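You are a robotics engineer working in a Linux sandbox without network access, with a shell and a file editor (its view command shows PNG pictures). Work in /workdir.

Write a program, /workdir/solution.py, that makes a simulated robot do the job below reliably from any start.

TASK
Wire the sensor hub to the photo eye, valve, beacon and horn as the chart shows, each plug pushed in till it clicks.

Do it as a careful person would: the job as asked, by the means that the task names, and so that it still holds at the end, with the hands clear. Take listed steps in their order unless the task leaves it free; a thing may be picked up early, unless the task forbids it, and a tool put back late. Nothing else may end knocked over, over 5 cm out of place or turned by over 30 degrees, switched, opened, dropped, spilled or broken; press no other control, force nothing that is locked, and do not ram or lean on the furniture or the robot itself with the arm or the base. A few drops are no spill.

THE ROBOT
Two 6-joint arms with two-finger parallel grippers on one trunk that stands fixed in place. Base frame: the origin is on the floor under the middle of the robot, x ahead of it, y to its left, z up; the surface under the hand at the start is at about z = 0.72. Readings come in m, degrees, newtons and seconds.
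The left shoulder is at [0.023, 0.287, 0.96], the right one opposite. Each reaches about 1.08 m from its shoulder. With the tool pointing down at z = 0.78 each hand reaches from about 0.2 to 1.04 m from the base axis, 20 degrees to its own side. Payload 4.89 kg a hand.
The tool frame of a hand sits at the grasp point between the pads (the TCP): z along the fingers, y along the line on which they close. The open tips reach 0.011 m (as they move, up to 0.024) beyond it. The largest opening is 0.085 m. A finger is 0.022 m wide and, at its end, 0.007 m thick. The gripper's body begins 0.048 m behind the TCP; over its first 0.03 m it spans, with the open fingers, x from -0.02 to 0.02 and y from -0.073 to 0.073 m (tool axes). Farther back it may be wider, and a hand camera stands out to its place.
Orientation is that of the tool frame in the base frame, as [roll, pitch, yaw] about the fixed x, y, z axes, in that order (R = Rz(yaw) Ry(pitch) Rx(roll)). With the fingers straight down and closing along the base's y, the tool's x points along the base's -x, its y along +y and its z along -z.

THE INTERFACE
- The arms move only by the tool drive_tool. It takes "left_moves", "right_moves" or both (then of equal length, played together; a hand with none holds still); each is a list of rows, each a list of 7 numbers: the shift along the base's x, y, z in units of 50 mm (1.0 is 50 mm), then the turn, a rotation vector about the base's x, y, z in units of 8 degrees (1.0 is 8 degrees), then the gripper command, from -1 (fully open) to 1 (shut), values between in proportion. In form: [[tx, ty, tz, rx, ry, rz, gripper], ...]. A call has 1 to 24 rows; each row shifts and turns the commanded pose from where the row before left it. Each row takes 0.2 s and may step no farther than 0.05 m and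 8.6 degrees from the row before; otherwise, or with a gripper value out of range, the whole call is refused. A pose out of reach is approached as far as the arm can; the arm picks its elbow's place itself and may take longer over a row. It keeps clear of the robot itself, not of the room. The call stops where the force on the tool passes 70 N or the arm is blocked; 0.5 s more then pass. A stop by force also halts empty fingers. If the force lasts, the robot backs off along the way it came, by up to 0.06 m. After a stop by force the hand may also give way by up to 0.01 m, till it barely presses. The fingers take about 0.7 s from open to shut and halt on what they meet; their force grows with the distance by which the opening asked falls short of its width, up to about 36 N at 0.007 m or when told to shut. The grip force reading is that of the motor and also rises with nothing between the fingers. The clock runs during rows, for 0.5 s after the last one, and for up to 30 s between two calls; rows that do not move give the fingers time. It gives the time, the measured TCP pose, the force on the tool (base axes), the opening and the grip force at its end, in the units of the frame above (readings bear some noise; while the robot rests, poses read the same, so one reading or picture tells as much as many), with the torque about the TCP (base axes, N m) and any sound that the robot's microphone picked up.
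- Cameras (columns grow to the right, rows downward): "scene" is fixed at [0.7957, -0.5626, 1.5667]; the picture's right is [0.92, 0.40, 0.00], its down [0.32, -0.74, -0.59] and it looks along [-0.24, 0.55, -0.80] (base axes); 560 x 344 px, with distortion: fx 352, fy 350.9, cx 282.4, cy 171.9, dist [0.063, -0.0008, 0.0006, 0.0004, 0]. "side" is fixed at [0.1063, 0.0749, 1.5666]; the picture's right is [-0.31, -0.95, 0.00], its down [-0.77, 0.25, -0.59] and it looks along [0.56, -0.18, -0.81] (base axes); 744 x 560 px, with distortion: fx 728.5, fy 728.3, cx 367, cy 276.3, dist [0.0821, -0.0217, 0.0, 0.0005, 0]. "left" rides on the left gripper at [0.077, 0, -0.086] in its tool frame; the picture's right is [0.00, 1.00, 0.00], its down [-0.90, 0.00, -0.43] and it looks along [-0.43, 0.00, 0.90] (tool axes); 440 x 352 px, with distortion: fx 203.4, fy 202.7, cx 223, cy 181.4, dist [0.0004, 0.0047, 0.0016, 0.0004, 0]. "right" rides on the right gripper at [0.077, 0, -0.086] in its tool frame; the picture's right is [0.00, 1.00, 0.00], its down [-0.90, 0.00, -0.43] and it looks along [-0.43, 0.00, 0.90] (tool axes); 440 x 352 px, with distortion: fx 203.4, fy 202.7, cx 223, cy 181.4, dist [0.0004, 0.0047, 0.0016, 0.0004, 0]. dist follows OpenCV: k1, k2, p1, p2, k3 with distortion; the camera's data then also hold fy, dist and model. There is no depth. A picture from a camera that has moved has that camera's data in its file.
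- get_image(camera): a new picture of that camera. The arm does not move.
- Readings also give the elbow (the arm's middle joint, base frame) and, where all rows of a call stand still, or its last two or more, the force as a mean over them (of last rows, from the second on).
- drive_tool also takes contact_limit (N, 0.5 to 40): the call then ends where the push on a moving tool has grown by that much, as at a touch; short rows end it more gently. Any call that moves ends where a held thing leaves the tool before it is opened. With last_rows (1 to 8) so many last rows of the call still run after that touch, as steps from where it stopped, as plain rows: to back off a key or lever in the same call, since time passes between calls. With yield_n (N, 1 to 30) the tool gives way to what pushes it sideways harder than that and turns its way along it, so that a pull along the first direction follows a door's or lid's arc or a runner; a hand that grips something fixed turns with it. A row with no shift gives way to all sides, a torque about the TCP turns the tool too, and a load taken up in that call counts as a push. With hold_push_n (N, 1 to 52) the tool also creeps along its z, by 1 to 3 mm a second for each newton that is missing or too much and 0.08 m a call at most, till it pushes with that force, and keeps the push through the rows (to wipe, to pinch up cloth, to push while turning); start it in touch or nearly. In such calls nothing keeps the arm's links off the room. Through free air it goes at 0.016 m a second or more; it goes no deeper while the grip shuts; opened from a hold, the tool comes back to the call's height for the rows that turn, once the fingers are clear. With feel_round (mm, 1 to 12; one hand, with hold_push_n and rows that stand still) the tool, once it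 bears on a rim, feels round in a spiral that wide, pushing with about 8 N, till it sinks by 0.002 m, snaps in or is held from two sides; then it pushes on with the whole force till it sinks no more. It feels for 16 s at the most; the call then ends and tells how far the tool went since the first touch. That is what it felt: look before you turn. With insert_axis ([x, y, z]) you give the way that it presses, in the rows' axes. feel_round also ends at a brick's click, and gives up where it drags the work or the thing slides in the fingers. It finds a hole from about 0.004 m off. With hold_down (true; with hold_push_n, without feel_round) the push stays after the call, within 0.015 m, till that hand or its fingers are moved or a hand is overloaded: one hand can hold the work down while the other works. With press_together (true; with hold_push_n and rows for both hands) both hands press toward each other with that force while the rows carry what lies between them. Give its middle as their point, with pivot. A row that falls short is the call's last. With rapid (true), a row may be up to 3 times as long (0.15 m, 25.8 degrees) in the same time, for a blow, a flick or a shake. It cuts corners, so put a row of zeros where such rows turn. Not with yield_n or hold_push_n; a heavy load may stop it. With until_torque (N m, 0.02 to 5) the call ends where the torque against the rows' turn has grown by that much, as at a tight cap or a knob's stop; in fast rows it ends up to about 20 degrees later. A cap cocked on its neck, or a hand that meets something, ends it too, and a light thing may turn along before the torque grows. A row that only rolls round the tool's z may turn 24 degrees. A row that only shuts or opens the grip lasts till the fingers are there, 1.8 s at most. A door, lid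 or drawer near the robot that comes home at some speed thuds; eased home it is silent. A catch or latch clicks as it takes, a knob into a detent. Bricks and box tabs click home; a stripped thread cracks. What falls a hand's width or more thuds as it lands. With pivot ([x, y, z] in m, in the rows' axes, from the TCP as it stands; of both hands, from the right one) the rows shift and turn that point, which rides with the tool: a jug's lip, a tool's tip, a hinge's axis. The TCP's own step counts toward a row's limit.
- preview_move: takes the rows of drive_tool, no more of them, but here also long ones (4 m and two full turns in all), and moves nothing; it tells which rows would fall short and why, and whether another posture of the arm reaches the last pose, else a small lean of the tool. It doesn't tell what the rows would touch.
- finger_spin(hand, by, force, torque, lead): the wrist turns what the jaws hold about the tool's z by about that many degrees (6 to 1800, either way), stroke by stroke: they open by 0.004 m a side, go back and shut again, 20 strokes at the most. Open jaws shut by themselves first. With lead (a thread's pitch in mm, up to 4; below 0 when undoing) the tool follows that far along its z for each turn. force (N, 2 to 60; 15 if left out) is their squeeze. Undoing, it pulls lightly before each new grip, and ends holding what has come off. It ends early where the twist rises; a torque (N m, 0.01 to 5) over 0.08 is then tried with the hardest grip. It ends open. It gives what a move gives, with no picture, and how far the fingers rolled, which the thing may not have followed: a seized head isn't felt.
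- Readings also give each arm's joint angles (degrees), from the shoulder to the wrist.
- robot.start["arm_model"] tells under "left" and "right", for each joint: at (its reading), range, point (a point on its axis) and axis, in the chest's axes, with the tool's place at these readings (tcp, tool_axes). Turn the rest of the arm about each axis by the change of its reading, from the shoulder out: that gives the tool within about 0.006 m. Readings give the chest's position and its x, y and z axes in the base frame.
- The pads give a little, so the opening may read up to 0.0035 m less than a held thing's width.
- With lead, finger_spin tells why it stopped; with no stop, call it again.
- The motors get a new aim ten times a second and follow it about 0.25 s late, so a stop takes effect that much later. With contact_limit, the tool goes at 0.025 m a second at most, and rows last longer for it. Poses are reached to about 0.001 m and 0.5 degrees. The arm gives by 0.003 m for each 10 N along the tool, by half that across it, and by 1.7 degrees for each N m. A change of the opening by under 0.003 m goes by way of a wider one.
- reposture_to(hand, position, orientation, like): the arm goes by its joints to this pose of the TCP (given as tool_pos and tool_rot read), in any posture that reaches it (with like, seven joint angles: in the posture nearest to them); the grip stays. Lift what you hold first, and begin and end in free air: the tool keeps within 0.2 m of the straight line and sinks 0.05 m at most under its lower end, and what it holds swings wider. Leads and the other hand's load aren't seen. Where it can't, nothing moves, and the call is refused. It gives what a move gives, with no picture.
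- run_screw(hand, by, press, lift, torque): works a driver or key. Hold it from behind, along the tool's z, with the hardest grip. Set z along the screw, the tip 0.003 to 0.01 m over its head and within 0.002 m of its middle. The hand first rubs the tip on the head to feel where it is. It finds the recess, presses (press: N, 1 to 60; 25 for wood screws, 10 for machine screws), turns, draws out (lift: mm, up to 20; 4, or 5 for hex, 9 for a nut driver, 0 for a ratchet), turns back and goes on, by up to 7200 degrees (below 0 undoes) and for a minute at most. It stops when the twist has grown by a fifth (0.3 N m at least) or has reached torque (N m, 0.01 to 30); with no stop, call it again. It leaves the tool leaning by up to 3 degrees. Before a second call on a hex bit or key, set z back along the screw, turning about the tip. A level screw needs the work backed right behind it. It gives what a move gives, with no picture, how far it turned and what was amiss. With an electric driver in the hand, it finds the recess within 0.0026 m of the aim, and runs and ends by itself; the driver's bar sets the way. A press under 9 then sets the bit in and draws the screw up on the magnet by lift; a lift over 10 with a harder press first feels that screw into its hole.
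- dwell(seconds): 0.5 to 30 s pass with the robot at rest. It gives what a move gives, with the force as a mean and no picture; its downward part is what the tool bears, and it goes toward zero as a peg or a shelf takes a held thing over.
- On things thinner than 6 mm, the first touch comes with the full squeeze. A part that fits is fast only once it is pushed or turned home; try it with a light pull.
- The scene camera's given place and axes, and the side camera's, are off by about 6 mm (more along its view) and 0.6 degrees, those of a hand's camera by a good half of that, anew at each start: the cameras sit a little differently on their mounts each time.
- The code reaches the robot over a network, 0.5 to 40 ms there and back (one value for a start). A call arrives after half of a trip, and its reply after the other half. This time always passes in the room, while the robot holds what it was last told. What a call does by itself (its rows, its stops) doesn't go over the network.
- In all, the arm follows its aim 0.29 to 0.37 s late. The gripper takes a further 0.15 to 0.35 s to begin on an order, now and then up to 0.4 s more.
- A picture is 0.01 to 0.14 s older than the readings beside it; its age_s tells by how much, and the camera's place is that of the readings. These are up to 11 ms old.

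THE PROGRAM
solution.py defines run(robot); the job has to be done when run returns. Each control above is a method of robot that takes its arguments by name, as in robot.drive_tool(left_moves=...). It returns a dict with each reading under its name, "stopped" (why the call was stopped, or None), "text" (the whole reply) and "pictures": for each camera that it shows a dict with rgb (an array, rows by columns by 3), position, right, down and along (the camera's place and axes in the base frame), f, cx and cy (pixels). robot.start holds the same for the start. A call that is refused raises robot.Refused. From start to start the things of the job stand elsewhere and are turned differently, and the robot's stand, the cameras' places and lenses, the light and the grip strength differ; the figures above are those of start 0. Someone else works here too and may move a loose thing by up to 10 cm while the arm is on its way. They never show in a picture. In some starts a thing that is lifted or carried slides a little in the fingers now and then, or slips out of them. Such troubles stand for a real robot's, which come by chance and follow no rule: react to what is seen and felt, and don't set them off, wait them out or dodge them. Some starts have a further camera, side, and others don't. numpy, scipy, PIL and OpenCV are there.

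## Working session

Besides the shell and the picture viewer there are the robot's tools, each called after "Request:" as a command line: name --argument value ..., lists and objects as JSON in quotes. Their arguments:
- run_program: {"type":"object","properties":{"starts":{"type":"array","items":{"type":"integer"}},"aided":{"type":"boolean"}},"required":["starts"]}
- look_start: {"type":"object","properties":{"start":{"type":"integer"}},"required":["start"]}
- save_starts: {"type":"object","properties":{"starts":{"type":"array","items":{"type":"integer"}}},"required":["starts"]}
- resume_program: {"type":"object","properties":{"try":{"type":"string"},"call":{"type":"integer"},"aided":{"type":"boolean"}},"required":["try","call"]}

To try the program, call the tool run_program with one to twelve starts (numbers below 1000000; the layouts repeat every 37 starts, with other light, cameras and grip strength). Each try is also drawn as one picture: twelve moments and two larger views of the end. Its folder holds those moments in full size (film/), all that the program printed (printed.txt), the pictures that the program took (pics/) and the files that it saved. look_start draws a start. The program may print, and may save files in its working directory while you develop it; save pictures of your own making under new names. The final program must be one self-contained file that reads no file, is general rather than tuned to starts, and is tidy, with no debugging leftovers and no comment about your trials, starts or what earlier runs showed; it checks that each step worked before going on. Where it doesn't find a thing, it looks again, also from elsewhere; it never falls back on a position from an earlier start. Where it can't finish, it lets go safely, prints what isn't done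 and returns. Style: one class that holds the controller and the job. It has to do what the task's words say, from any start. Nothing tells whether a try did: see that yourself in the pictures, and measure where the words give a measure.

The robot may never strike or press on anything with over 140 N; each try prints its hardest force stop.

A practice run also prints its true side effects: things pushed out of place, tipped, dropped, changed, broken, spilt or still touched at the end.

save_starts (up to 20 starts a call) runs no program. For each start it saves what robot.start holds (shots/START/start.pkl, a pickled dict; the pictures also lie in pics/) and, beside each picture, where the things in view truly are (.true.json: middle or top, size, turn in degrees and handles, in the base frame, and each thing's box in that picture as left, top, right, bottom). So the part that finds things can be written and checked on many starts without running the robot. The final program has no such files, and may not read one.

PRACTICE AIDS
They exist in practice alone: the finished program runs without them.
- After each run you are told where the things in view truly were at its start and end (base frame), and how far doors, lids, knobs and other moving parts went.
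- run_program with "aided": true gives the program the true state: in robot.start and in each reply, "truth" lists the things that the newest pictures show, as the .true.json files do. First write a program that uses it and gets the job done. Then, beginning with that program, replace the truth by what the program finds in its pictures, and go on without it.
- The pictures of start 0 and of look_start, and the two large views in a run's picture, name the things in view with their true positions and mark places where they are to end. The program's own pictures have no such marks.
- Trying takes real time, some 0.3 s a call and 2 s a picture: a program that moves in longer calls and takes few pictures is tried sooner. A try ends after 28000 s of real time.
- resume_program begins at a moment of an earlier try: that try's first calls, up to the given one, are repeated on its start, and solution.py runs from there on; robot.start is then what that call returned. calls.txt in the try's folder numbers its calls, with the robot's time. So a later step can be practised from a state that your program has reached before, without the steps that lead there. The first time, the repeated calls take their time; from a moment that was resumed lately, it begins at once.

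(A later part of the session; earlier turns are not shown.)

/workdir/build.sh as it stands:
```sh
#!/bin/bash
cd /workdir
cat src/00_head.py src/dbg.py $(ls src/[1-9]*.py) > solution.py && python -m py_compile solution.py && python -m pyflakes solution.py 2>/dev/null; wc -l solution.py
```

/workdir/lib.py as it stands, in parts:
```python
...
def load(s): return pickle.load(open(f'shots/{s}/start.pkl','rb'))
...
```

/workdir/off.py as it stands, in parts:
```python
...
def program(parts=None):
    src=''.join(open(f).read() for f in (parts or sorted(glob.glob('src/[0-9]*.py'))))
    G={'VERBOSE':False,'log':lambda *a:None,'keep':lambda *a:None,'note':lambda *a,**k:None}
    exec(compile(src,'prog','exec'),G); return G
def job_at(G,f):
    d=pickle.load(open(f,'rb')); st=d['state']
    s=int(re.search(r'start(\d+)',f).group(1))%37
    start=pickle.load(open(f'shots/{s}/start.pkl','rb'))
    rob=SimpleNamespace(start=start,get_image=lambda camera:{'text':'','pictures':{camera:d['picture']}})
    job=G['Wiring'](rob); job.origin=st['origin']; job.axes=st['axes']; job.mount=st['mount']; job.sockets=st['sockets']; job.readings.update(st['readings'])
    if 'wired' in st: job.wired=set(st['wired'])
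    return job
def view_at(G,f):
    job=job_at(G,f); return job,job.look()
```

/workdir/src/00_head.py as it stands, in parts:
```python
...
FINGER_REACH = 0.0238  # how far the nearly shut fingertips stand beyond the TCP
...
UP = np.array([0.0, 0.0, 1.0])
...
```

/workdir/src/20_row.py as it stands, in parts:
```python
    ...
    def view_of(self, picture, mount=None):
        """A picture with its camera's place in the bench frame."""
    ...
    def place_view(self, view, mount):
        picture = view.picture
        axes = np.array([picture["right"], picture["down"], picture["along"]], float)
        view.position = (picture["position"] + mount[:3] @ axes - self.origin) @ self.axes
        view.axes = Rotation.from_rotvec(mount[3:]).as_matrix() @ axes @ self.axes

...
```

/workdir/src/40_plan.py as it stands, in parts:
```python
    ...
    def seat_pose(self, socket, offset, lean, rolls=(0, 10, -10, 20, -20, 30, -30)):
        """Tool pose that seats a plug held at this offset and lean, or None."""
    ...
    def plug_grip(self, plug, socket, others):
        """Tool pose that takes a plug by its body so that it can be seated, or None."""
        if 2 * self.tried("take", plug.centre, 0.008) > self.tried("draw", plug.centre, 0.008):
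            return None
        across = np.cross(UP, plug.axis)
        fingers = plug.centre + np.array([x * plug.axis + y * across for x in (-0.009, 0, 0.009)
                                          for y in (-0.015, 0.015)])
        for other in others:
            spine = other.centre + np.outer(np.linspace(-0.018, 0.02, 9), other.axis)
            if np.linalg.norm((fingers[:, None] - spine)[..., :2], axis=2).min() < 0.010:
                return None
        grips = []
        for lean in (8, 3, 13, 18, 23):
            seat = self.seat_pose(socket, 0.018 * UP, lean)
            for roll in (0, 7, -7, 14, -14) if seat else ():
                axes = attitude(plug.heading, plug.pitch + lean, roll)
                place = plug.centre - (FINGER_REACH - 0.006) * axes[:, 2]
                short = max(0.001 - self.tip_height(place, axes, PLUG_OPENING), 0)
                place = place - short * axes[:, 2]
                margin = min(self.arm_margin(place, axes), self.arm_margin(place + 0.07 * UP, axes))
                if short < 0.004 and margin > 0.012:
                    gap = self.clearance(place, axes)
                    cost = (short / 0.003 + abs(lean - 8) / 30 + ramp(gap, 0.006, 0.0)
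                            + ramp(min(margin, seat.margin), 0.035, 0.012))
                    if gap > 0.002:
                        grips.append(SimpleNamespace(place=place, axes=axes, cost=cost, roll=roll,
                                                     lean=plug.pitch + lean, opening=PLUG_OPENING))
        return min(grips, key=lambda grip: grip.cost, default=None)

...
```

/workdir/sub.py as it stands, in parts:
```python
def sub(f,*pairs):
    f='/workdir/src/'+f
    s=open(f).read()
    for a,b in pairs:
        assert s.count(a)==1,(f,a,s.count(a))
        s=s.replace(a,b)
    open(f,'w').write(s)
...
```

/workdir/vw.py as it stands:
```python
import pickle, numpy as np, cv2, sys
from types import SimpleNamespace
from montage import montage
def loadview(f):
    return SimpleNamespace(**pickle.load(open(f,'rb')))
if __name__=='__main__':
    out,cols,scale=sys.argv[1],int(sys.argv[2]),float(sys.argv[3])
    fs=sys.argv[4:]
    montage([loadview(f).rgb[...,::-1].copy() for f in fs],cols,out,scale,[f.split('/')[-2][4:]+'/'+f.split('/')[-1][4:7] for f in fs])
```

```bash
cd /workdir && python an.py 012 013 014 016 017 018 019 -a | grep -E " z[0-9]" | cut -c1-170 | awk '{print}' | head -90
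```

```text
 v90 green eye (-254, -7): h100; z30.2 p2; HEARD pop; HEARD thud; SETBACK
 v50 blue port 4 (165, -120): h351; z11.0 p-9; ok
 v94 red port 1 (31, -95): h97; z9.1 p-11; depth-0.5; nudge [-27.3 -3.4 0. ]; SETBACK
 v116 white port 3 (12, -10): h92; z29.8 p6; HEARD pop; SETBACK
 v122 blue valve (-183, -10): h96; z29.9 p2; HEARD pop; SETBACK
 v86 white port 3 (-104, -111): h136; z10.7 p-9; depth-7.7; SETBACK; lost
 v160 white port 3 (-104, -115): h134; z11.5 p-10; depth-7.3; SETBACK; lost; lost
 v187 white port 3 (-106, -116): h136; z11.2 p-9; depth-6.7; SETBACK
 v38 red beacon (254, -84): h37; z7.8 p-9; depth-3.5; nudge [-8.3 11.1 0. ]; SETBACK
 v12 white horn (274, -94): h334; z10.5 p-4; ok
 v50 green port 2 (104, -153): h9; z10.7 p5; depth-0.3; nudge [-2.2 13.8 0. ]; SETBACK
 v44 green port 2 (105, -134): h16; z9.6 p-8; ok
 v36 blue valve (-200, -54): h130; z10.0 p-7; ok
 v115 blue port 4 (105, -166): h308; z11.6 p-12; ok; seated valve [ 0.1 -3.6 -0. ] 90 0.82
 v52 white port 3 (103, -127): h39; z10.1 p11; ok
 v77 blue port 4 (48, -170): h359; z17.9 p-30; ok; seated port 1 [ 0.4 -3.2 -0.1] 92 0.87
 v62 white port 3 (-20, -233): h214; z14.2 p-17; ok
 v59 red port 1 (-141, -64): h96; z9.4 p13; depth-7.9; SETBACK
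 v72 red port 1 (-96, -45): h104; z9.5 p16; DROP edge [ 83.1 -354.8 130.1]; SLID[-20.5, 1.0, 0.0144][-45.0, 0.0, 0.0]; SETBACK; lost; haul_in [ -4.9 -426.4 0. ] 250 port 
 v99 red port 1 (-31, -192): h257; z11.8 p-16; depth-52.4; SETBACK
 v107 red port 1 (-167, -148): h176; z11.9 p4; ok; seated valve [-0.7 -3.5 -0. ] 89 0.83; pressed valve [-0.5 -2.9 -1.1] 0.0147
 v241 white port 3 (-49, -87): h100; z14.2 p-10; depth-1.3; nudge [27.1 4.6 -0. ]; SETBACK
 v253 white port 3 (-40, -84): h100; z11.8 p-6; depth0.0; nudge [-13.7 -2.5 0. ]; SETBACK
 v261 white port 3 (-19, -165): h190; z17.5 p-11; pushed [ 0.8 -8.8 0.1]; felt [0.9 3.6 7.9] heard: snap
 v69 white horn (138, -251): h15; z11.2 p4; ok
 v80 blue port 4 (6, -310): h259; z3.2 p-22; SETBACK
 v102 blue port 4 (142, -209): h344; z14.0 p-19; ok
 v51 green port 2 (111, -183): h326; z9.4 p-5; DROP edge [-141.4 -359.8 60.2]; SLID[-19.5, 1.0, 0.0144][-45.0, 0.0, 0.0]; SETBACK; lost; haul_in [-106. -435. 0.] 270 port
 v95 green port 2 (43, -166): h302; z12.8 p-16; SLID[-22.0, 1.0, 0.0142][-24.5, 1.0, 0.0142]; ok
 v38 white horn (161, -139): h39; z10.3 p-2; DROP edge [ 80.6 -359.9 59.3]; SLID[-21.5, 1.0, 0.0145][-45.0, 0.0, 0.0004]; SETBACK; lost; haul_in [ 63. -430.1 0. ] 285 hor
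 v69 green port 2 (71, -147): h5; z15.2 p0; ok
 v84 blue port 4 (44, -194): h287; z14.1 p-19; ok; seated eye [-0.3 -3.2 -0.1] 91 0.89
 v50 white port 3 (-115, -120): h166; z12.6 p-11; STOP<1 (right hand): the force on the tool passed its limit  ['stops so far: 1, >; width 0.0001; SETBACK; lost
 v68 green port 2 (31, -209): h287; z10.9 p-11; ok
```

```bash
cd /workdir && cat sub.py && python - <<'E'
from sub import sub
sub('src/40_plan.py',
('''        """Tool pose that takes a plug by its body so that it can be seated, or None."""
''','''        """Tool pose that takes a plug by its body so that it can be seated, or None.

        A plug that lies on a cable is taken deeper, in case it drops off as the fingers come.
        """
'''),
('''        grips = []
        for lean in (8, 3, 13, 18, 23):
            seat = self.seat_pose(socket, 0.018 * UP, lean)
''','''        grips = []
        ahead = FINGER_REACH - np.clip(plug.centre[2] - 0.0045, 0.006, 0.010)
        for lean in (8, 3, 13, 18, 23):
            seat = self.seat_pose(socket, ahead * UP, lean)
'''),
('place = plug.centre - (FINGER_REACH - 0.006) * axes[:, 2]\n                short','place = plug.centre - ahead * axes[:, 2]\n                short'))
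E
./build.sh; cat src/20_row.py src/dbg.py
```

```text
def sub(f,*pairs):
    f='/workdir/src/'+f
    s=open(f).read()
    for a,b in pairs:
        assert s.count(a)==1,(f,a,s.count(a))
        s=s.replace(a,b)
    open(f,'w').write(s)
def replace_def(f,name,new):
    import re
    f='/workdir/src/'+f
    s=open(f).read()
    m=re.search(r'^( *)def %s\('%name,s,re.M); ind=m.group(1)
    n=re.search(r'^%s(def |# ---|@|class )'%ind,s[m.end():],re.M)
    end=m.end()+n.start() if n else len(s)
    open(f,'w').write(s[:m.start()]+new.strip('\n')+'\n\n'+('\n' if not ind else '')+s[end:])
1493 solution.py
    # ----------------------------------------------------------------- looking

    def view_of(self, picture, mount=None):
        """A picture with its camera's place in the bench frame."""
        view = SimpleNamespace(
            picture=picture, rgb=picture["rgb"],
            lens=np.array([[picture["f"], 0, picture["cx"]],
                           [0, picture.get("fy", picture["f"]), picture["cy"]], [0, 0, 1.0]]),
            dist=np.array(picture.get("dist", np.zeros(5)), float))
        self.place_view(view, np.zeros(6) if mount is None else mount)
        return view

    def place_view(self, view, mount):
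        picture = view.picture
        axes = np.array([picture["right"], picture["down"], picture["along"]], float)
        view.position = (picture["position"] + mount[:3] @ axes - self.origin) @ self.axes
        view.axes = Rotation.from_rotvec(mount[3:]).as_matrix() @ axes @ self.axes

    def look(self):
        """A new view from the working hand; view.clear marks what the hand does not hide."""
        reply = self.robot.get_image(camera=self.hand)
        self.listen(reply)
        log("LOOKHEARD", reply["text"]) if "heard" in reply["text"] else 0  #DBG
        view = self.view_of(reply["pictures"][self.hand], self.mount)
        place, axes = self.pose()
        parts = [place + corners(box) @ axes.T for box in hand_boxes(self.width())[:-3]]
        view.clear = 1 - cv2.dilate(silhouette(view, parts), np.ones((5, 5), np.uint8))
        keep(self, view)  #DBG
        self.add_cues(view)
        return view

    def look_at(self, spot, heading, slope, distance):
        """A view of a spot from this far, looking along the heading and down by the slope."""
        lean = 90 - slope - 17
        camera = spot - distance * direction(heading, -slope)
        self.travel(camera - attitude(heading, lean) @ CAMERA_IN_TOOL, heading, lean, rest=2)
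        return self.look()

    # ---------------------------------------------------------- finding the row

    def row_in(self, picture):
        """Best match (score, origin, heading) of the devices' coloured tops in a picture."""
        view = self.view_of(picture)
        rgb = view.rgb.astype(np.float32) + 4
        cast = np.median(rgb.reshape(-1, 3), axis=0) / np.float32([1.1, 1.0, 0.9])
        red, green, blue = np.log(rgb / cast).transpose(2, 0, 1)
        cues = np.dstack([
            ramp(green - blue, 0.55, 0.9) * ramp(red - green, 0.55, 0.4) * ramp(red - green, -0.1, 0),
            ramp(blue - red, 0.15, 0.5),
            ramp(red - green, 0.4, 0.6) * ramp(green - blue, 0.4, 0.8)]).astype(np.float32)
        cell = 0.005
        points = lattice([0.1, -1.0, TABLE_Z + BOX_HEIGHT], [cell, 0, 0], [0, cell, 0], 240, 400)
        plan = cv2.blur(sample(view, cues, (points - self.origin) @ self.axes), (3, 3))
        rows, columns = np.nonzero(cv2.blur(plan[..., 0], (5, 5)) > 0.6)
        pattern = [  # weight, cue, places from the middle of the hub's top
            (2.0, 0, [(x, y) for x in np.linspace(-0.075, 0.075, 7) for y in (-0.014, 0, 0.014)]),
            (-0.5, 0, [(x, y) for x in (-0.1, 0.1) for y in (-0.012, 0.012)]
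             + [(x, 0.034) for x in (-0.06, -0.02, 0.02, 0.06)]),
            (1.0, 1, [(SOCKETS["valve"] + x, y) for x in (-0.018, 0.018) for y in (-0.013, 0.013)]),
            (1.0, 2, [(SOCKETS["beacon"] + x, y) for x in (-0.006, 0.006) for y in (-0.006, 0.006)])]
        best = (0.0, None, None)
        for heading in range(-180, 180, 2) if len(rows) else ():
            axes = turn("z", heading)
            score = 0
            for weight, cue, places in pattern:
                step = np.round(np.array(places) @ axes[:2, :2].T / cell).astype(int)
                score = score + weight * plan[np.clip(rows[:, None] + step[:, 1], 0, 399),
                                              np.clip(columns[:, None] + step[:, 0], 0, 239),
                                              cue].mean(axis=1)
            i = score.argmax()
            if score[i] > best[0]:
                top = points[rows[i], columns[i]]
                best = (score[i], top - axes @ [0, BOX_DEPTH / 2, BOX_HEIGHT], heading)
        return best

    def hole_scores(self, view, spot, wide, high):
        """How much each place of the faces, round about a spot, looks like a socket."""
        cell = 0.0005
        columns, rows = int(wide / cell) + 17, int(high / cell) + 17
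        points = lattice(spot - cell * np.array([columns, 0, rows]), [cell, 0, 0], [0, 0, cell],
                         2 * columns + 1, 2 * rows + 1)
        grey = np.log(sample(view, view.rgb.astype(np.float32).mean(axis=2), points) + 8)
        seen = sample(view, view.clear.astype(np.float32), points)
        radius = np.hypot(*np.mgrid[-17:18, -17:18]) * cell
        hole, ring = ramp(radius, 0.0036, 0.0026), ramp(abs(radius - 0.0064), 0.002, 0.001)

        def mean(image, weights):
            return cv2.filter2D(image, -1, (weights / weights.sum()).astype(np.float32))

        level = mean(grey, ring)
        spread = np.sqrt(np.maximum(mean(grey * grey, ring) - level ** 2, 0))
        score = (level - mean(grey, hole) - spread) * (mean(seen, ring) > 0.99)
        return score[17:-17, 17:-17], points[17:-17, 17:-17]

    def hole_in(self, view, spot, reach):
        """Pixel of the socket within reach of a spot, or None."""
        score, points = self.hole_scores(view, spot, reach, reach)
        row, column = np.unravel_index(score.argmax(), score.shape)
        if score[row, column] < 0.2 or not 1 < min(row, column) <= max(row, column) < len(score) - 2:
            return None
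        peak = np.s_[max(row - 4, 0):row + 5, max(column - 4, 0):column + 5]
        weights = np.maximum(score[peak] - 0.8 * score[row, column], 0)
        return project(view, np.tensordot(weights, points[peak], 2) / weights.sum())

    def fit_row(self, sightings):
        """Fit the bench frame, the camera's mount and the sockets to (view, socket, pixel)s."""
        views = list({id(view): view for view, _, _ in sightings}.values())
        heading = np.arctan2(self.axes[1, 0], self.axes[0, 0])
        nominal = np.array([(x, 0, SOCKET_HEIGHT) for x in SOCKETS.values()])
        pixels = np.array([pixel for _, _, pixel in sightings])

        def misfit(p):
            self.origin, self.axes, self.mount = p[:3], turn("z", np.degrees(p[3])), p[4:10]
            self.sockets = dict(zip(SOCKETS, nominal + p[10:].reshape(-1, 3)))
            for view in views:
                self.place_view(view, self.mount)
            seen = np.array([project(view, self.sockets[name]) for view, name, _ in sightings])
            errors = (seen - pixels) / 0.25
            errors /= (1 + (errors ** 2).sum(axis=1, keepdims=True) / 9) ** 0.25
            return np.r_[errors.ravel(), (p[2] - TABLE_Z) / 0.002, p[4:7] / 0.004,
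                         p[7:10] / 0.007, p[10:] / 0.0005]

        guess = np.r_[self.origin, heading, self.mount, np.zeros(nominal.size)]
        errors = misfit(least_squares(misfit, guess, x_scale=0.001).x)
        return 0.25 * np.median(np.linalg.norm(errors[:pixels.size].reshape(-1, 2), axis=1))

    def match_row(self, view):
        """Shift and turn the bench frame till all its sockets meet holes in the view."""
        score, points = self.hole_scores(view, SOCKET_HEIGHT * UP, 0.32, 0.06)
        score = cv2.blur(cv2.dilate(np.clip(score, 0, 0.8), np.ones((5, 7), np.uint8)), (3, 3))
        shifts = lattice([-0.045, -0.045, 0], [0.001, 0, 0], [0, 0.0015, 0], 91, 61).reshape(-1, 3)
        sockets = np.array(list(self.sockets.values()))
        best = (-1.0, None, None)
        for angle in np.arange(-7, 7.1, 0.4):
            rays = shifts[:, None] + sockets @ turn("z", angle).T - view.position
            spots = view.position - rays * (view.position[1] / rays[..., 1:2])
            cells = np.round((spots - points[0, 0]) / 0.0005).astype(int)
            total = score[np.clip(cells[..., 2], 0, score.shape[0] - 1),
                          np.clip(cells[..., 0], 0, score.shape[1] - 1)].sum(axis=1)
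            if total.max() > best[0]:
                best = (total.max(), shifts[total.argmax()], angle)
        self.origin = self.origin + self.axes @ best[1]
        self.axes = self.axes @ turn("z", best[2])
        self.place_view(view, self.mount)
        log("match", best)  #DBG

    def measure_row(self):
        """Sight the sockets from several sides; returns whether they fit the row."""
        view = self.look_at(SOCKET_HEIGHT * UP, 90, 45, 0.32)
        self.match_row(view)
        sightings = []
        for x, heading, slope, distance in (
                (None, 0, 0, 0), (0.12, 120, 52, 0.21), (0.19, 65, 38, 0.20), (0.0, 90, 33, 0.18),
                (-0.12, 60, 52, 0.21), (-0.19, 115, 40, 0.20)):
            if x is not None:
                view = self.look_at(np.array([x, 0, SOCKET_HEIGHT]), heading, slope, distance)
            for name, spot in self.sockets.items():
                away = view.position - spot
                if -away[1] > 0.4 * np.linalg.norm(away):
                    pixel = self.hole_in(view, spot, 0.009)
                    if pixel is not None:
                        sightings.append((view, name, pixel))
            if len(sightings) < 5:
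                return False
            error = self.fit_row(sightings)
            log("fit", len(sightings), error, self.origin * 1000, self.mount * 1000)  #DBG
        return len(sightings) >= 16 and error < 0.6

import pickle, time
np.set_printoptions(precision=1, suppress=True, linewidth=250)
VERBOSE = False
_T0 = time.time()
def log(*a):
    with open("log.txt", "a") as f:
        print(*a, file=f)
_K = [0]
def keep(job, view):
    _K[0] += 1
    log("VIEW", _K[0])
    d = dict(view.__dict__); d["state"] = dict(origin=job.origin, axes=job.axes, mount=job.mount, pose=job.pose(), width=job.width(), sockets=job.sockets, wired=set(job.wired), readings={k: v for k, v in job.readings.items() if k not in ("pictures",)})
    pickle.dump(d, open(f"view{_K[0]:03d}.pkl", "wb"))
def note(name, **d):
    pickle.dump(d, open(f"{name}{_K[0]:03d}.pkl", "wb"))
def summary(job):
    print("setbacks", {k: v for k, v in job.setbacks.items() if v}, "clock", job.readings["clock"], "views", _K[0])

Traceback (most recent call last):
  File "<stdin>", line 2, in <module>
  File "/workdir/sub.py", line 3, in sub
    s=open(f).read()
      ~~~~^^^
FileNotFoundError: [Errno 2] No such file or directory: '/workdir/src/src/40_plan.py'
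```

```bash
cd /workdir && python - <<'E'
from sub import sub
sub('40_plan.py',
('''        """Tool pose that takes a plug by its body so that it can be seated, or None."""
''','''        """Tool pose that takes a plug by its body so that it can be seated, or None.

        A plug that lies on a cable is taken deeper, in case it drops off as the fingers come.
        """
'''),
('''        grips = []
        for lean in (8, 3, 13, 18, 23):
            seat = self.seat_pose(socket, 0.018 * UP, lean)
''','''        grips = []
        ahead = FINGER_REACH - np.clip(plug.centre[2] - 0.0045, 0.006, 0.010)
        for lean in (8, 3, 13, 18, 23):
            seat = self.seat_pose(socket, ahead * UP, lean)
'''),
('place = plug.centre - (FINGER_REACH - 0.006) * axes[:, 2]\n                short','place = plug.centre - ahead * axes[:, 2]\n                short'))
E
./build.sh; python vw.py /tmp/a.png 3 1.4 runs/019_start802/view00[1-6].pkl
```

```text
1497 solution.py
```

View /tmp/a.png

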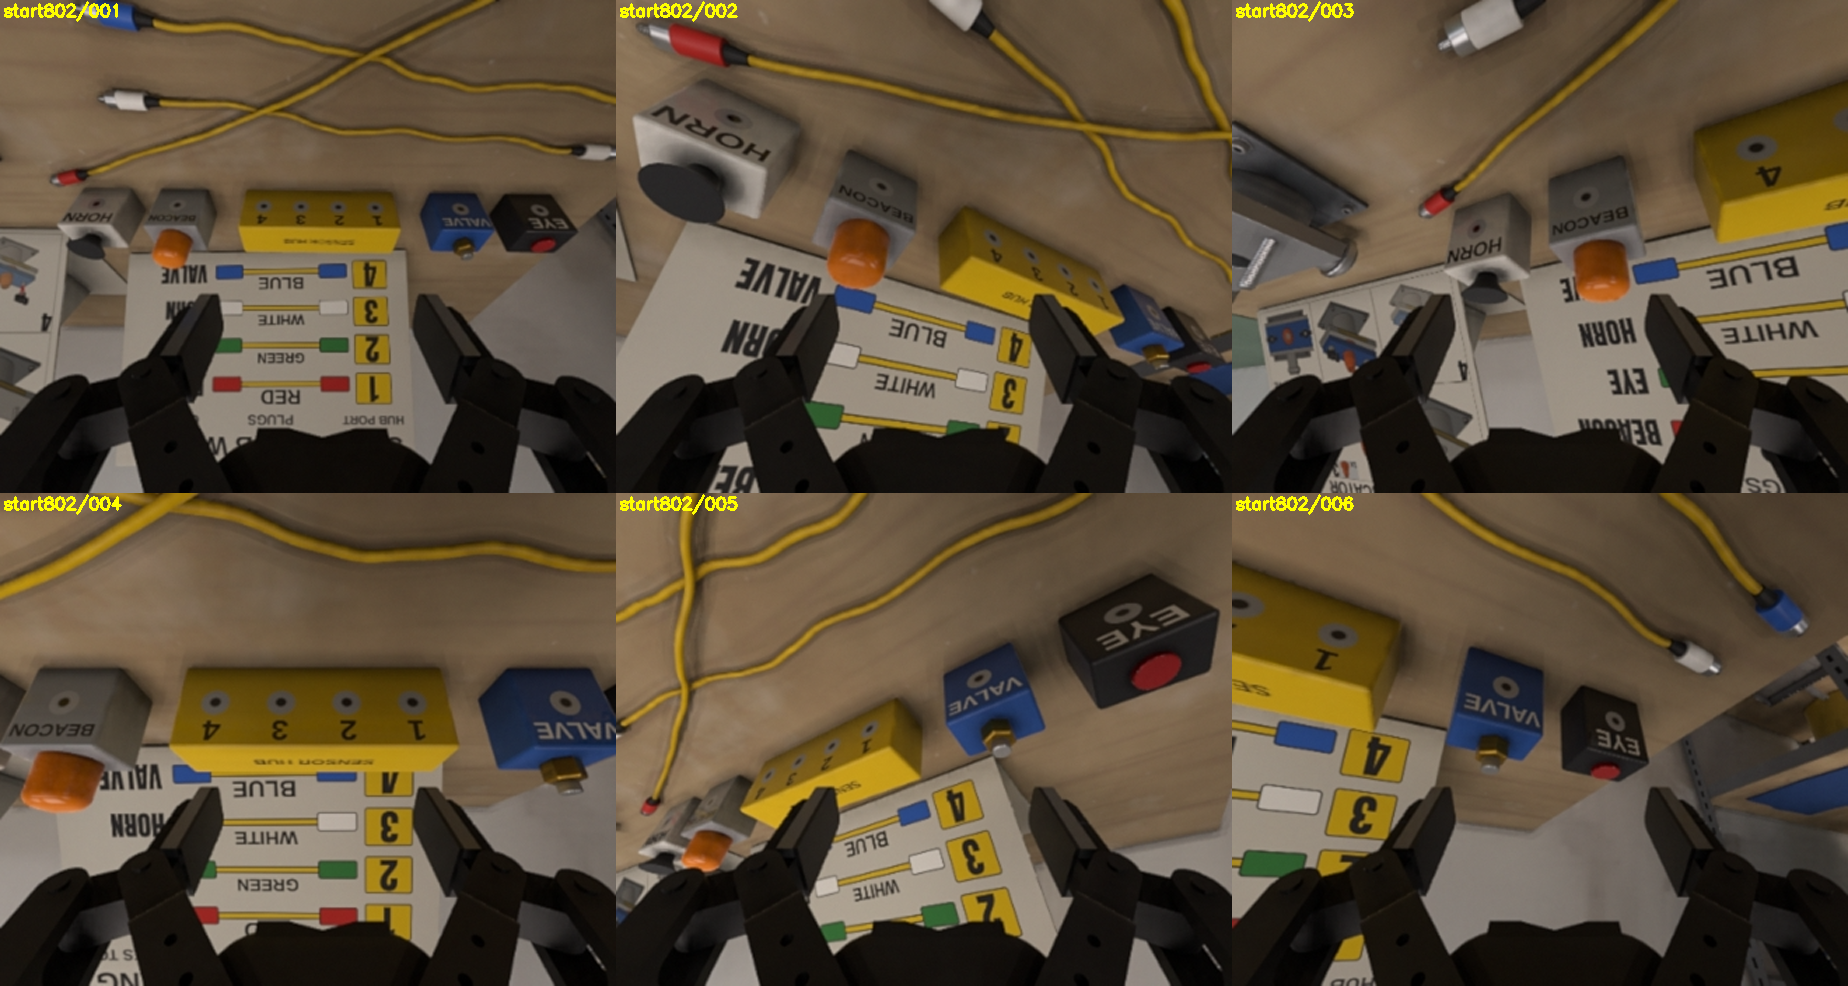

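View /workdir/start0/pics/000_side.png

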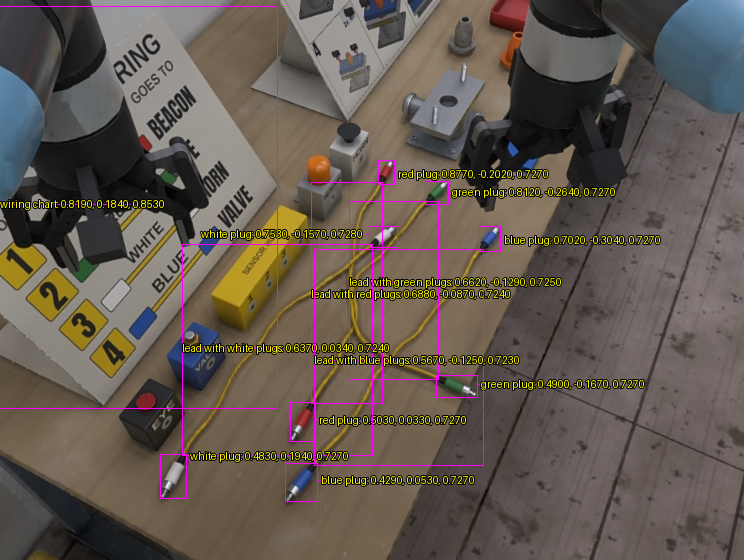

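```bash
cd /workdir && ls shots | wc -l; ls shots/0 shots/0/pics; python - <<'E'
import json,glob
d=json.load(open(glob.glob('shots/0/pics/*scene.true.json')[0]))
print(json.dumps(d)[:2500])
E
cat off.py; ls *.py
```

```text
37
shots/0:
pics
start.pkl

shots/0/pics:
000_left.json
000_left.png
000_left.true.json
000_right.json
000_right.png
000_right.true.json
000_scene.json
000_scene.png
000_scene.true.json
000_side.json
000_side.png
000_side.true.json
{"time_s": 0.0, "things": [{"name": "lead with red plugs", "centre": [0.688, -0.087, 0.724], "corners": [[0.858, -0.186, 0.727], [0.858, -0.186, 0.727], [0.521, 0.016, 0.727], [0.521, 0.016, 0.727]], "top_z": 0.728, "box": [275, 170, 368, 274]}, {"name": "red plug", "centre": [0.503, 0.033, 0.727], "size": [0.014, 0.014, 0.054], "yaw": -133.0, "tilt": 90, "foot_top_z": [0.717, 0.737], "box": [268, 157, 277, 170]}, {"name": "red plug", "centre": [0.877, -0.202, 0.727], "size": [0.014, 0.014, 0.054], "yaw": -130.0, "tilt": 90, "foot_top_z": [0.717, 0.737], "box": [366, 274, 382, 295]}, {"name": "lead with green plugs", "centre": [0.662, -0.129, 0.725], "corners": [[0.798, -0.243, 0.727], [0.796, -0.237, 0.727], [0.587, -0.076, 0.729], [0.507, -0.149, 0.727]], "top_z": 0.729, "box": [247, 199, 338, 285]}, {"name": "green plug", "centre": [0.812, -0.264, 0.727], "size": [0.014, 0.014, 0.054], "yaw": -149.0, "tilt": 90, "foot_top_z": [0.719, 0.735], "box": [335, 285, 345, 308]}, {"name": "green plug", "centre": [0.49, -0.167, 0.727], "size": [0.014, 0.014, 0.054], "yaw": -49.0, "tilt": 89, "foot_top_z": [0.719, 0.736], "box": [228, 210, 248, 219]}, {"name": "lead with white plugs", "centre": [0.637, 0.034, 0.724], "corners": [[0.741, -0.135, 0.729], [0.503, 0.179, 0.727], [0.503, 0.179, 0.727], [0.741, -0.135, 0.729]], "top_z":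 0.729, "box": [291, 132, 330, 237]}, {"name": "white plug", "centre": [0.483, 0.194, 0.727], "size": [0.014, 0.014, 0.054], "yaw": 53.0, "tilt": 90, "foot_top_z": [0.719, 0.735], "box": [283, 122, 293, 133]}, {"name": "white plug", "centre": [0.753, -0.157, 0.728], "size": [0.014, 0.014, 0.054], "yaw": 13.0, "tilt": 88, "foot_top_z": [0.719, 0.737], "box": [327, 237, 334, 258]}, {"name": "lead with blue plugs", "centre": [0.567, -0.125, 0.723], "corners": [[0.687, -0.285, 0.727], [0.444, 0.034, 0.727], [0.444, 0.034, 0.727], [0.687, -0.285, 0.727]], "top_z": 0.727, "box": [255, 158, 288, 282]}, {"name": "blue plug", "centre": [0.702, -0.304, 0.727], "size": [0.014, 0.014, 0.054], "yaw": 55.0, "tilt": 90, "foot_top_z": [0.72, 0.734], "box": [285, 282, 294, 304]}, {"name": "blue plug", "centre": [0.429, 0.053, 0.727], "size": [0.014, 0.014, 0.054], "yaw": 25.0, "tilt": 90, "foot_top_z": [0.72, 0.734], "box": [251, 145, 257, 158]}, {"name": "wiring chart", "centre": [0.819, 0.184, 0.853], "size": [0.42, 0.193, 0.265], "yaw": -44.0, "tilt": 0, "foot_top_z": [0.72, 0.985], "box": [328, 42, 496, 231]}]}
"""offline access to the program's class"""
import pickle, numpy as np, cv2, glob, re, builtins
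from types import SimpleNamespace
def program(parts=None):
    src=''.join(open(f).read() for f in (parts or sorted(glob.glob('src/[0-9]*.py'))))
    G={'VERBOSE':False,'log':lambda *a:None,'keep':lambda *a:None,'note':lambda *a,**k:None}
    exec(compile(src,'prog','exec'),G); return G
def job_at(G,f):
    d=pickle.load(open(f,'rb')); st=d['state']
    s=int(re.search(r'start(\d+)',f).group(1))%37
    start=pickle.load(open(f'shots/{s}/start.pkl','rb'))
    rob=SimpleNamespace(start=start,get_image=lambda camera:{'text':'','pictures':{camera:d['picture']}})
    job=G['Wiring'](rob); job.origin=st['origin']; job.axes=st['axes']; job.mount=st['mount']; job.sockets=st['sockets']; job.readings.update(st['readings'])
    if 'wired' in st: job.wired=set(st['wired'])
    return job
def view_at(G,f):
    job=job_at(G,f); return job,job.look()
an.py
ba0.py
dr.py
lay.py
lib.py
mkres.py
montage.py
off.py
plan.py
row.py
show.py
solution.py
stress_drop.py
stress_edge.py
sub.py
t_att.py
t_dbg.py
t_det.py
t_dims.py
t_draw.py
t_mask.py
t_one.py
t_over.py
t_p2.py
t_pitch.py
t_plan.py
t_reg.py
t_white.py
vw.py
xbase.py
```

```bash
cd /workdir && cat > t_chart0.py <<'E'
import json,glob,pickle,re,numpy as np
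from off import *
seen={}
for r in sorted(glob.glob('runs/01[2-9]_start*')):
    s=int(re.search(r'start(\d+)',r).group(1))%37
    if s in seen: continue
    try: st=pickle.load(open(r+'/view007.pkl','rb'))['state']
    except: continue
    for f in glob.glob(f'shots/{s}/pics/*.true.json'):
        for t in json.load(open(f))['things']:
            if t['name']=='wiring chart':
                seen[s]=((np.array(t['centre'])-st['origin'])@st['axes']*1000).round(), round(t['yaw']-np.degrees(np.arctan2(st['axes'][1,0],st['axes'][0,0])),1), t['size']
for s in sorted(seen): print(s,seen[s])
E
python t_chart0.py
```

```text
0 (array([-51., 195., 133.]), np.float64(1.0), [0.42, 0.193, 0.265])
1 (array([-80., 265., 133.]), np.float64(-7.0), [0.42, 0.193, 0.265])
3 (array([-65., 252., 134.]), np.float64(13.0), [0.42, 0.193, 0.265])
5 (array([ 47., 188., 132.]), np.float64(-2.0), [0.42, 0.193, 0.265])
8 (array([ 56., 220., 133.]), np.float64(21.0), [0.42, 0.193, 0.265])
9 (array([-91., 242., 133.]), np.float64(-4.9), [0.42, 0.193, 0.265])
10 (array([-88., 208., 131.]), np.float64(8.0), [0.42, 0.193, 0.265])
12 (array([  5., 207., 134.]), np.float64(-9.0), [0.42, 0.193, 0.265])
13 (array([ 21., 193., 134.]), np.float64(-9.0), [0.42, 0.193, 0.265])
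14 (array([ 72., 252., 133.]), np.float64(-7.0), [0.42, 0.193, 0.265])
15 (array([ 41., 216., 134.]), np.float64(-10.0), [0.42, 0.193, 0.265])
17 (array([ 56., 290., 133.]), np.float64(-2.0), [0.42, 0.193, 0.265])
18 (array([-68., 232., 133.]), np.float64(0.0), [0.42, 0.193, 0.265])
19 (array([-37., 249., 132.]), np.float64(5.0), [0.42, 0.193, 0.265])
25 (array([ 73., 215., 133.]), np.float64(2.0), [0.42, 0.193, 0.265])
26 (array([-100.,  205.,  133.]), np.float64(7.0), [0.42, 0.193, 0.265])
27 (array([-103.,  214.,  134.]), np.float64(6.1), [0.42, 0.193, 0.265])
29 (array([-31., 258., 133.]), np.float64(-2.0), [0.42, 0.193, 0.265])
31 (array([-103.,  193.,  133.]), np.float64(5.0), [0.42, 0.193, 0.265])
34 (array([ 83., 180., 132.]), np.float64(-2.0), [0.42, 0.193, 0.265])
35 (array([-89., 254., 132.]), np.float64(-17.0), [0.42, 0.193, 0.265])
```

```bash
cd /workdir && cat > t_chart1.py <<'E'
from off import *
from scipy.optimize import least_squares
G=program()
V={k:view_at(G,f'runs/019_start802/view{k:03d}.pkl')[1] for k in range(1,7)}
job=job_at(G,'runs/019_start802/view007.pkl')
for v in V.values(): job.place_view(v,job.mount)
def px(k,x,y): return ((x-616*((k-1)%3))/1.4,(y-493*((k-1)//3))/1.4)
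obs={'blueL':[(1,332,271),(2,980,333),(5,914,813),(6,1305,737)],'blueR':[(1,229,272),(2,855,299),(3,1656,271)],
'whiteL':[(1,333,308),(2,971,380),(4,337,821),(5,926,862),(6,1289,799)],
'greenL':[(1,333,345),(4,337,870),(5,940,915),(6,1273,864)],
'redL':[(1,334,384),(4,337,916)],'t4':[(1,369,274),(5,956,804),(6,1371,755)],'t3':[(1,370,311),(2,1007,392),(4,388,826),(5,972,859),(6,1360,816)],'t2':[(1,372,349),(4,388,875)]}
for n,o in obs.items():
    r=least_squares(lambda p:np.concatenate([G['project'](V[k],p)-px(k,x,y) for k,x,y in o]),[0,0.15,0.1])
    print(n,((r.x-[0.073,0.215,0])@G['turn']('z',2)*1000).round(1),np.abs(r.fun).max().round(1))
E
python t_chart1.py
```

```text
blueL [-100.1  -81.2   32. ] 0.7
blueR [ 54.  -81.9  32.9] 0.4
whiteL [-100.1  -53.9   78.6] 0.8
greenL [-100.   -25.5  125.3] 0.5
redL [-100.1    1.5  172.4] 0.1
t4 [-152.6  -79.1   36.8] 1.4
t3 [-154.1  -50.6   84.3] 1.3
t2 [-155.6  -24.2  130.8] 0.2
```

```bash
cd /workdir && cat > t_chart2.py <<'E'
from off import *
G=program()
job=job_at(G,'runs/019_start802/view007.pkl')
ims=[]
start=pickle.load(open('shots/25/start.pkl','rb'))
vs=[view_at(G,f'runs/019_start802/view{k:03d}.pkl')[1] for k in (1,3)]
for v in vs: job.place_view(v,job.mount)
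vs+=[job.view_of(p) for c,p in start['pictures'].items() if c in('side','scene')]
R=G['turn']('z',2)
up=R@G['direction'](90,59.5)
o=np.array([0.073,0.215,0])+R@[0,-0.1004,0]
for v in vs:
    pts=G['lattice'](o-0.22*R[:,0]+0.32*up,0.0005*R[:,0],-0.0005*up,880,660)
    im=G['sample'](v,v.rgb,pts).copy()
    for x in range(-200,201,50): cv2.putText(im,str(x),(440+2*x,655),0,0.4,(255,0,255)); cv2.line(im,(440+2*x,630),(440+2*x,660),(255,0,255))
    for y in range(0,301,50): cv2.putText(im,str(y),(0,640-2*y),0,0.4,(255,0,255)); cv2.line(im,(0,640-2*y),(40,640-2*y),(255,0,255))
    ims.append(im)
while len(ims)<4: ims.append(ims[0]*0)
cv2.imwrite('/tmp/a.png',np.vstack([np.hstack(ims[:2]),np.hstack(ims[2:])])[...,::-1])
E
python t_chart2.py
```

```text
(no output)
```

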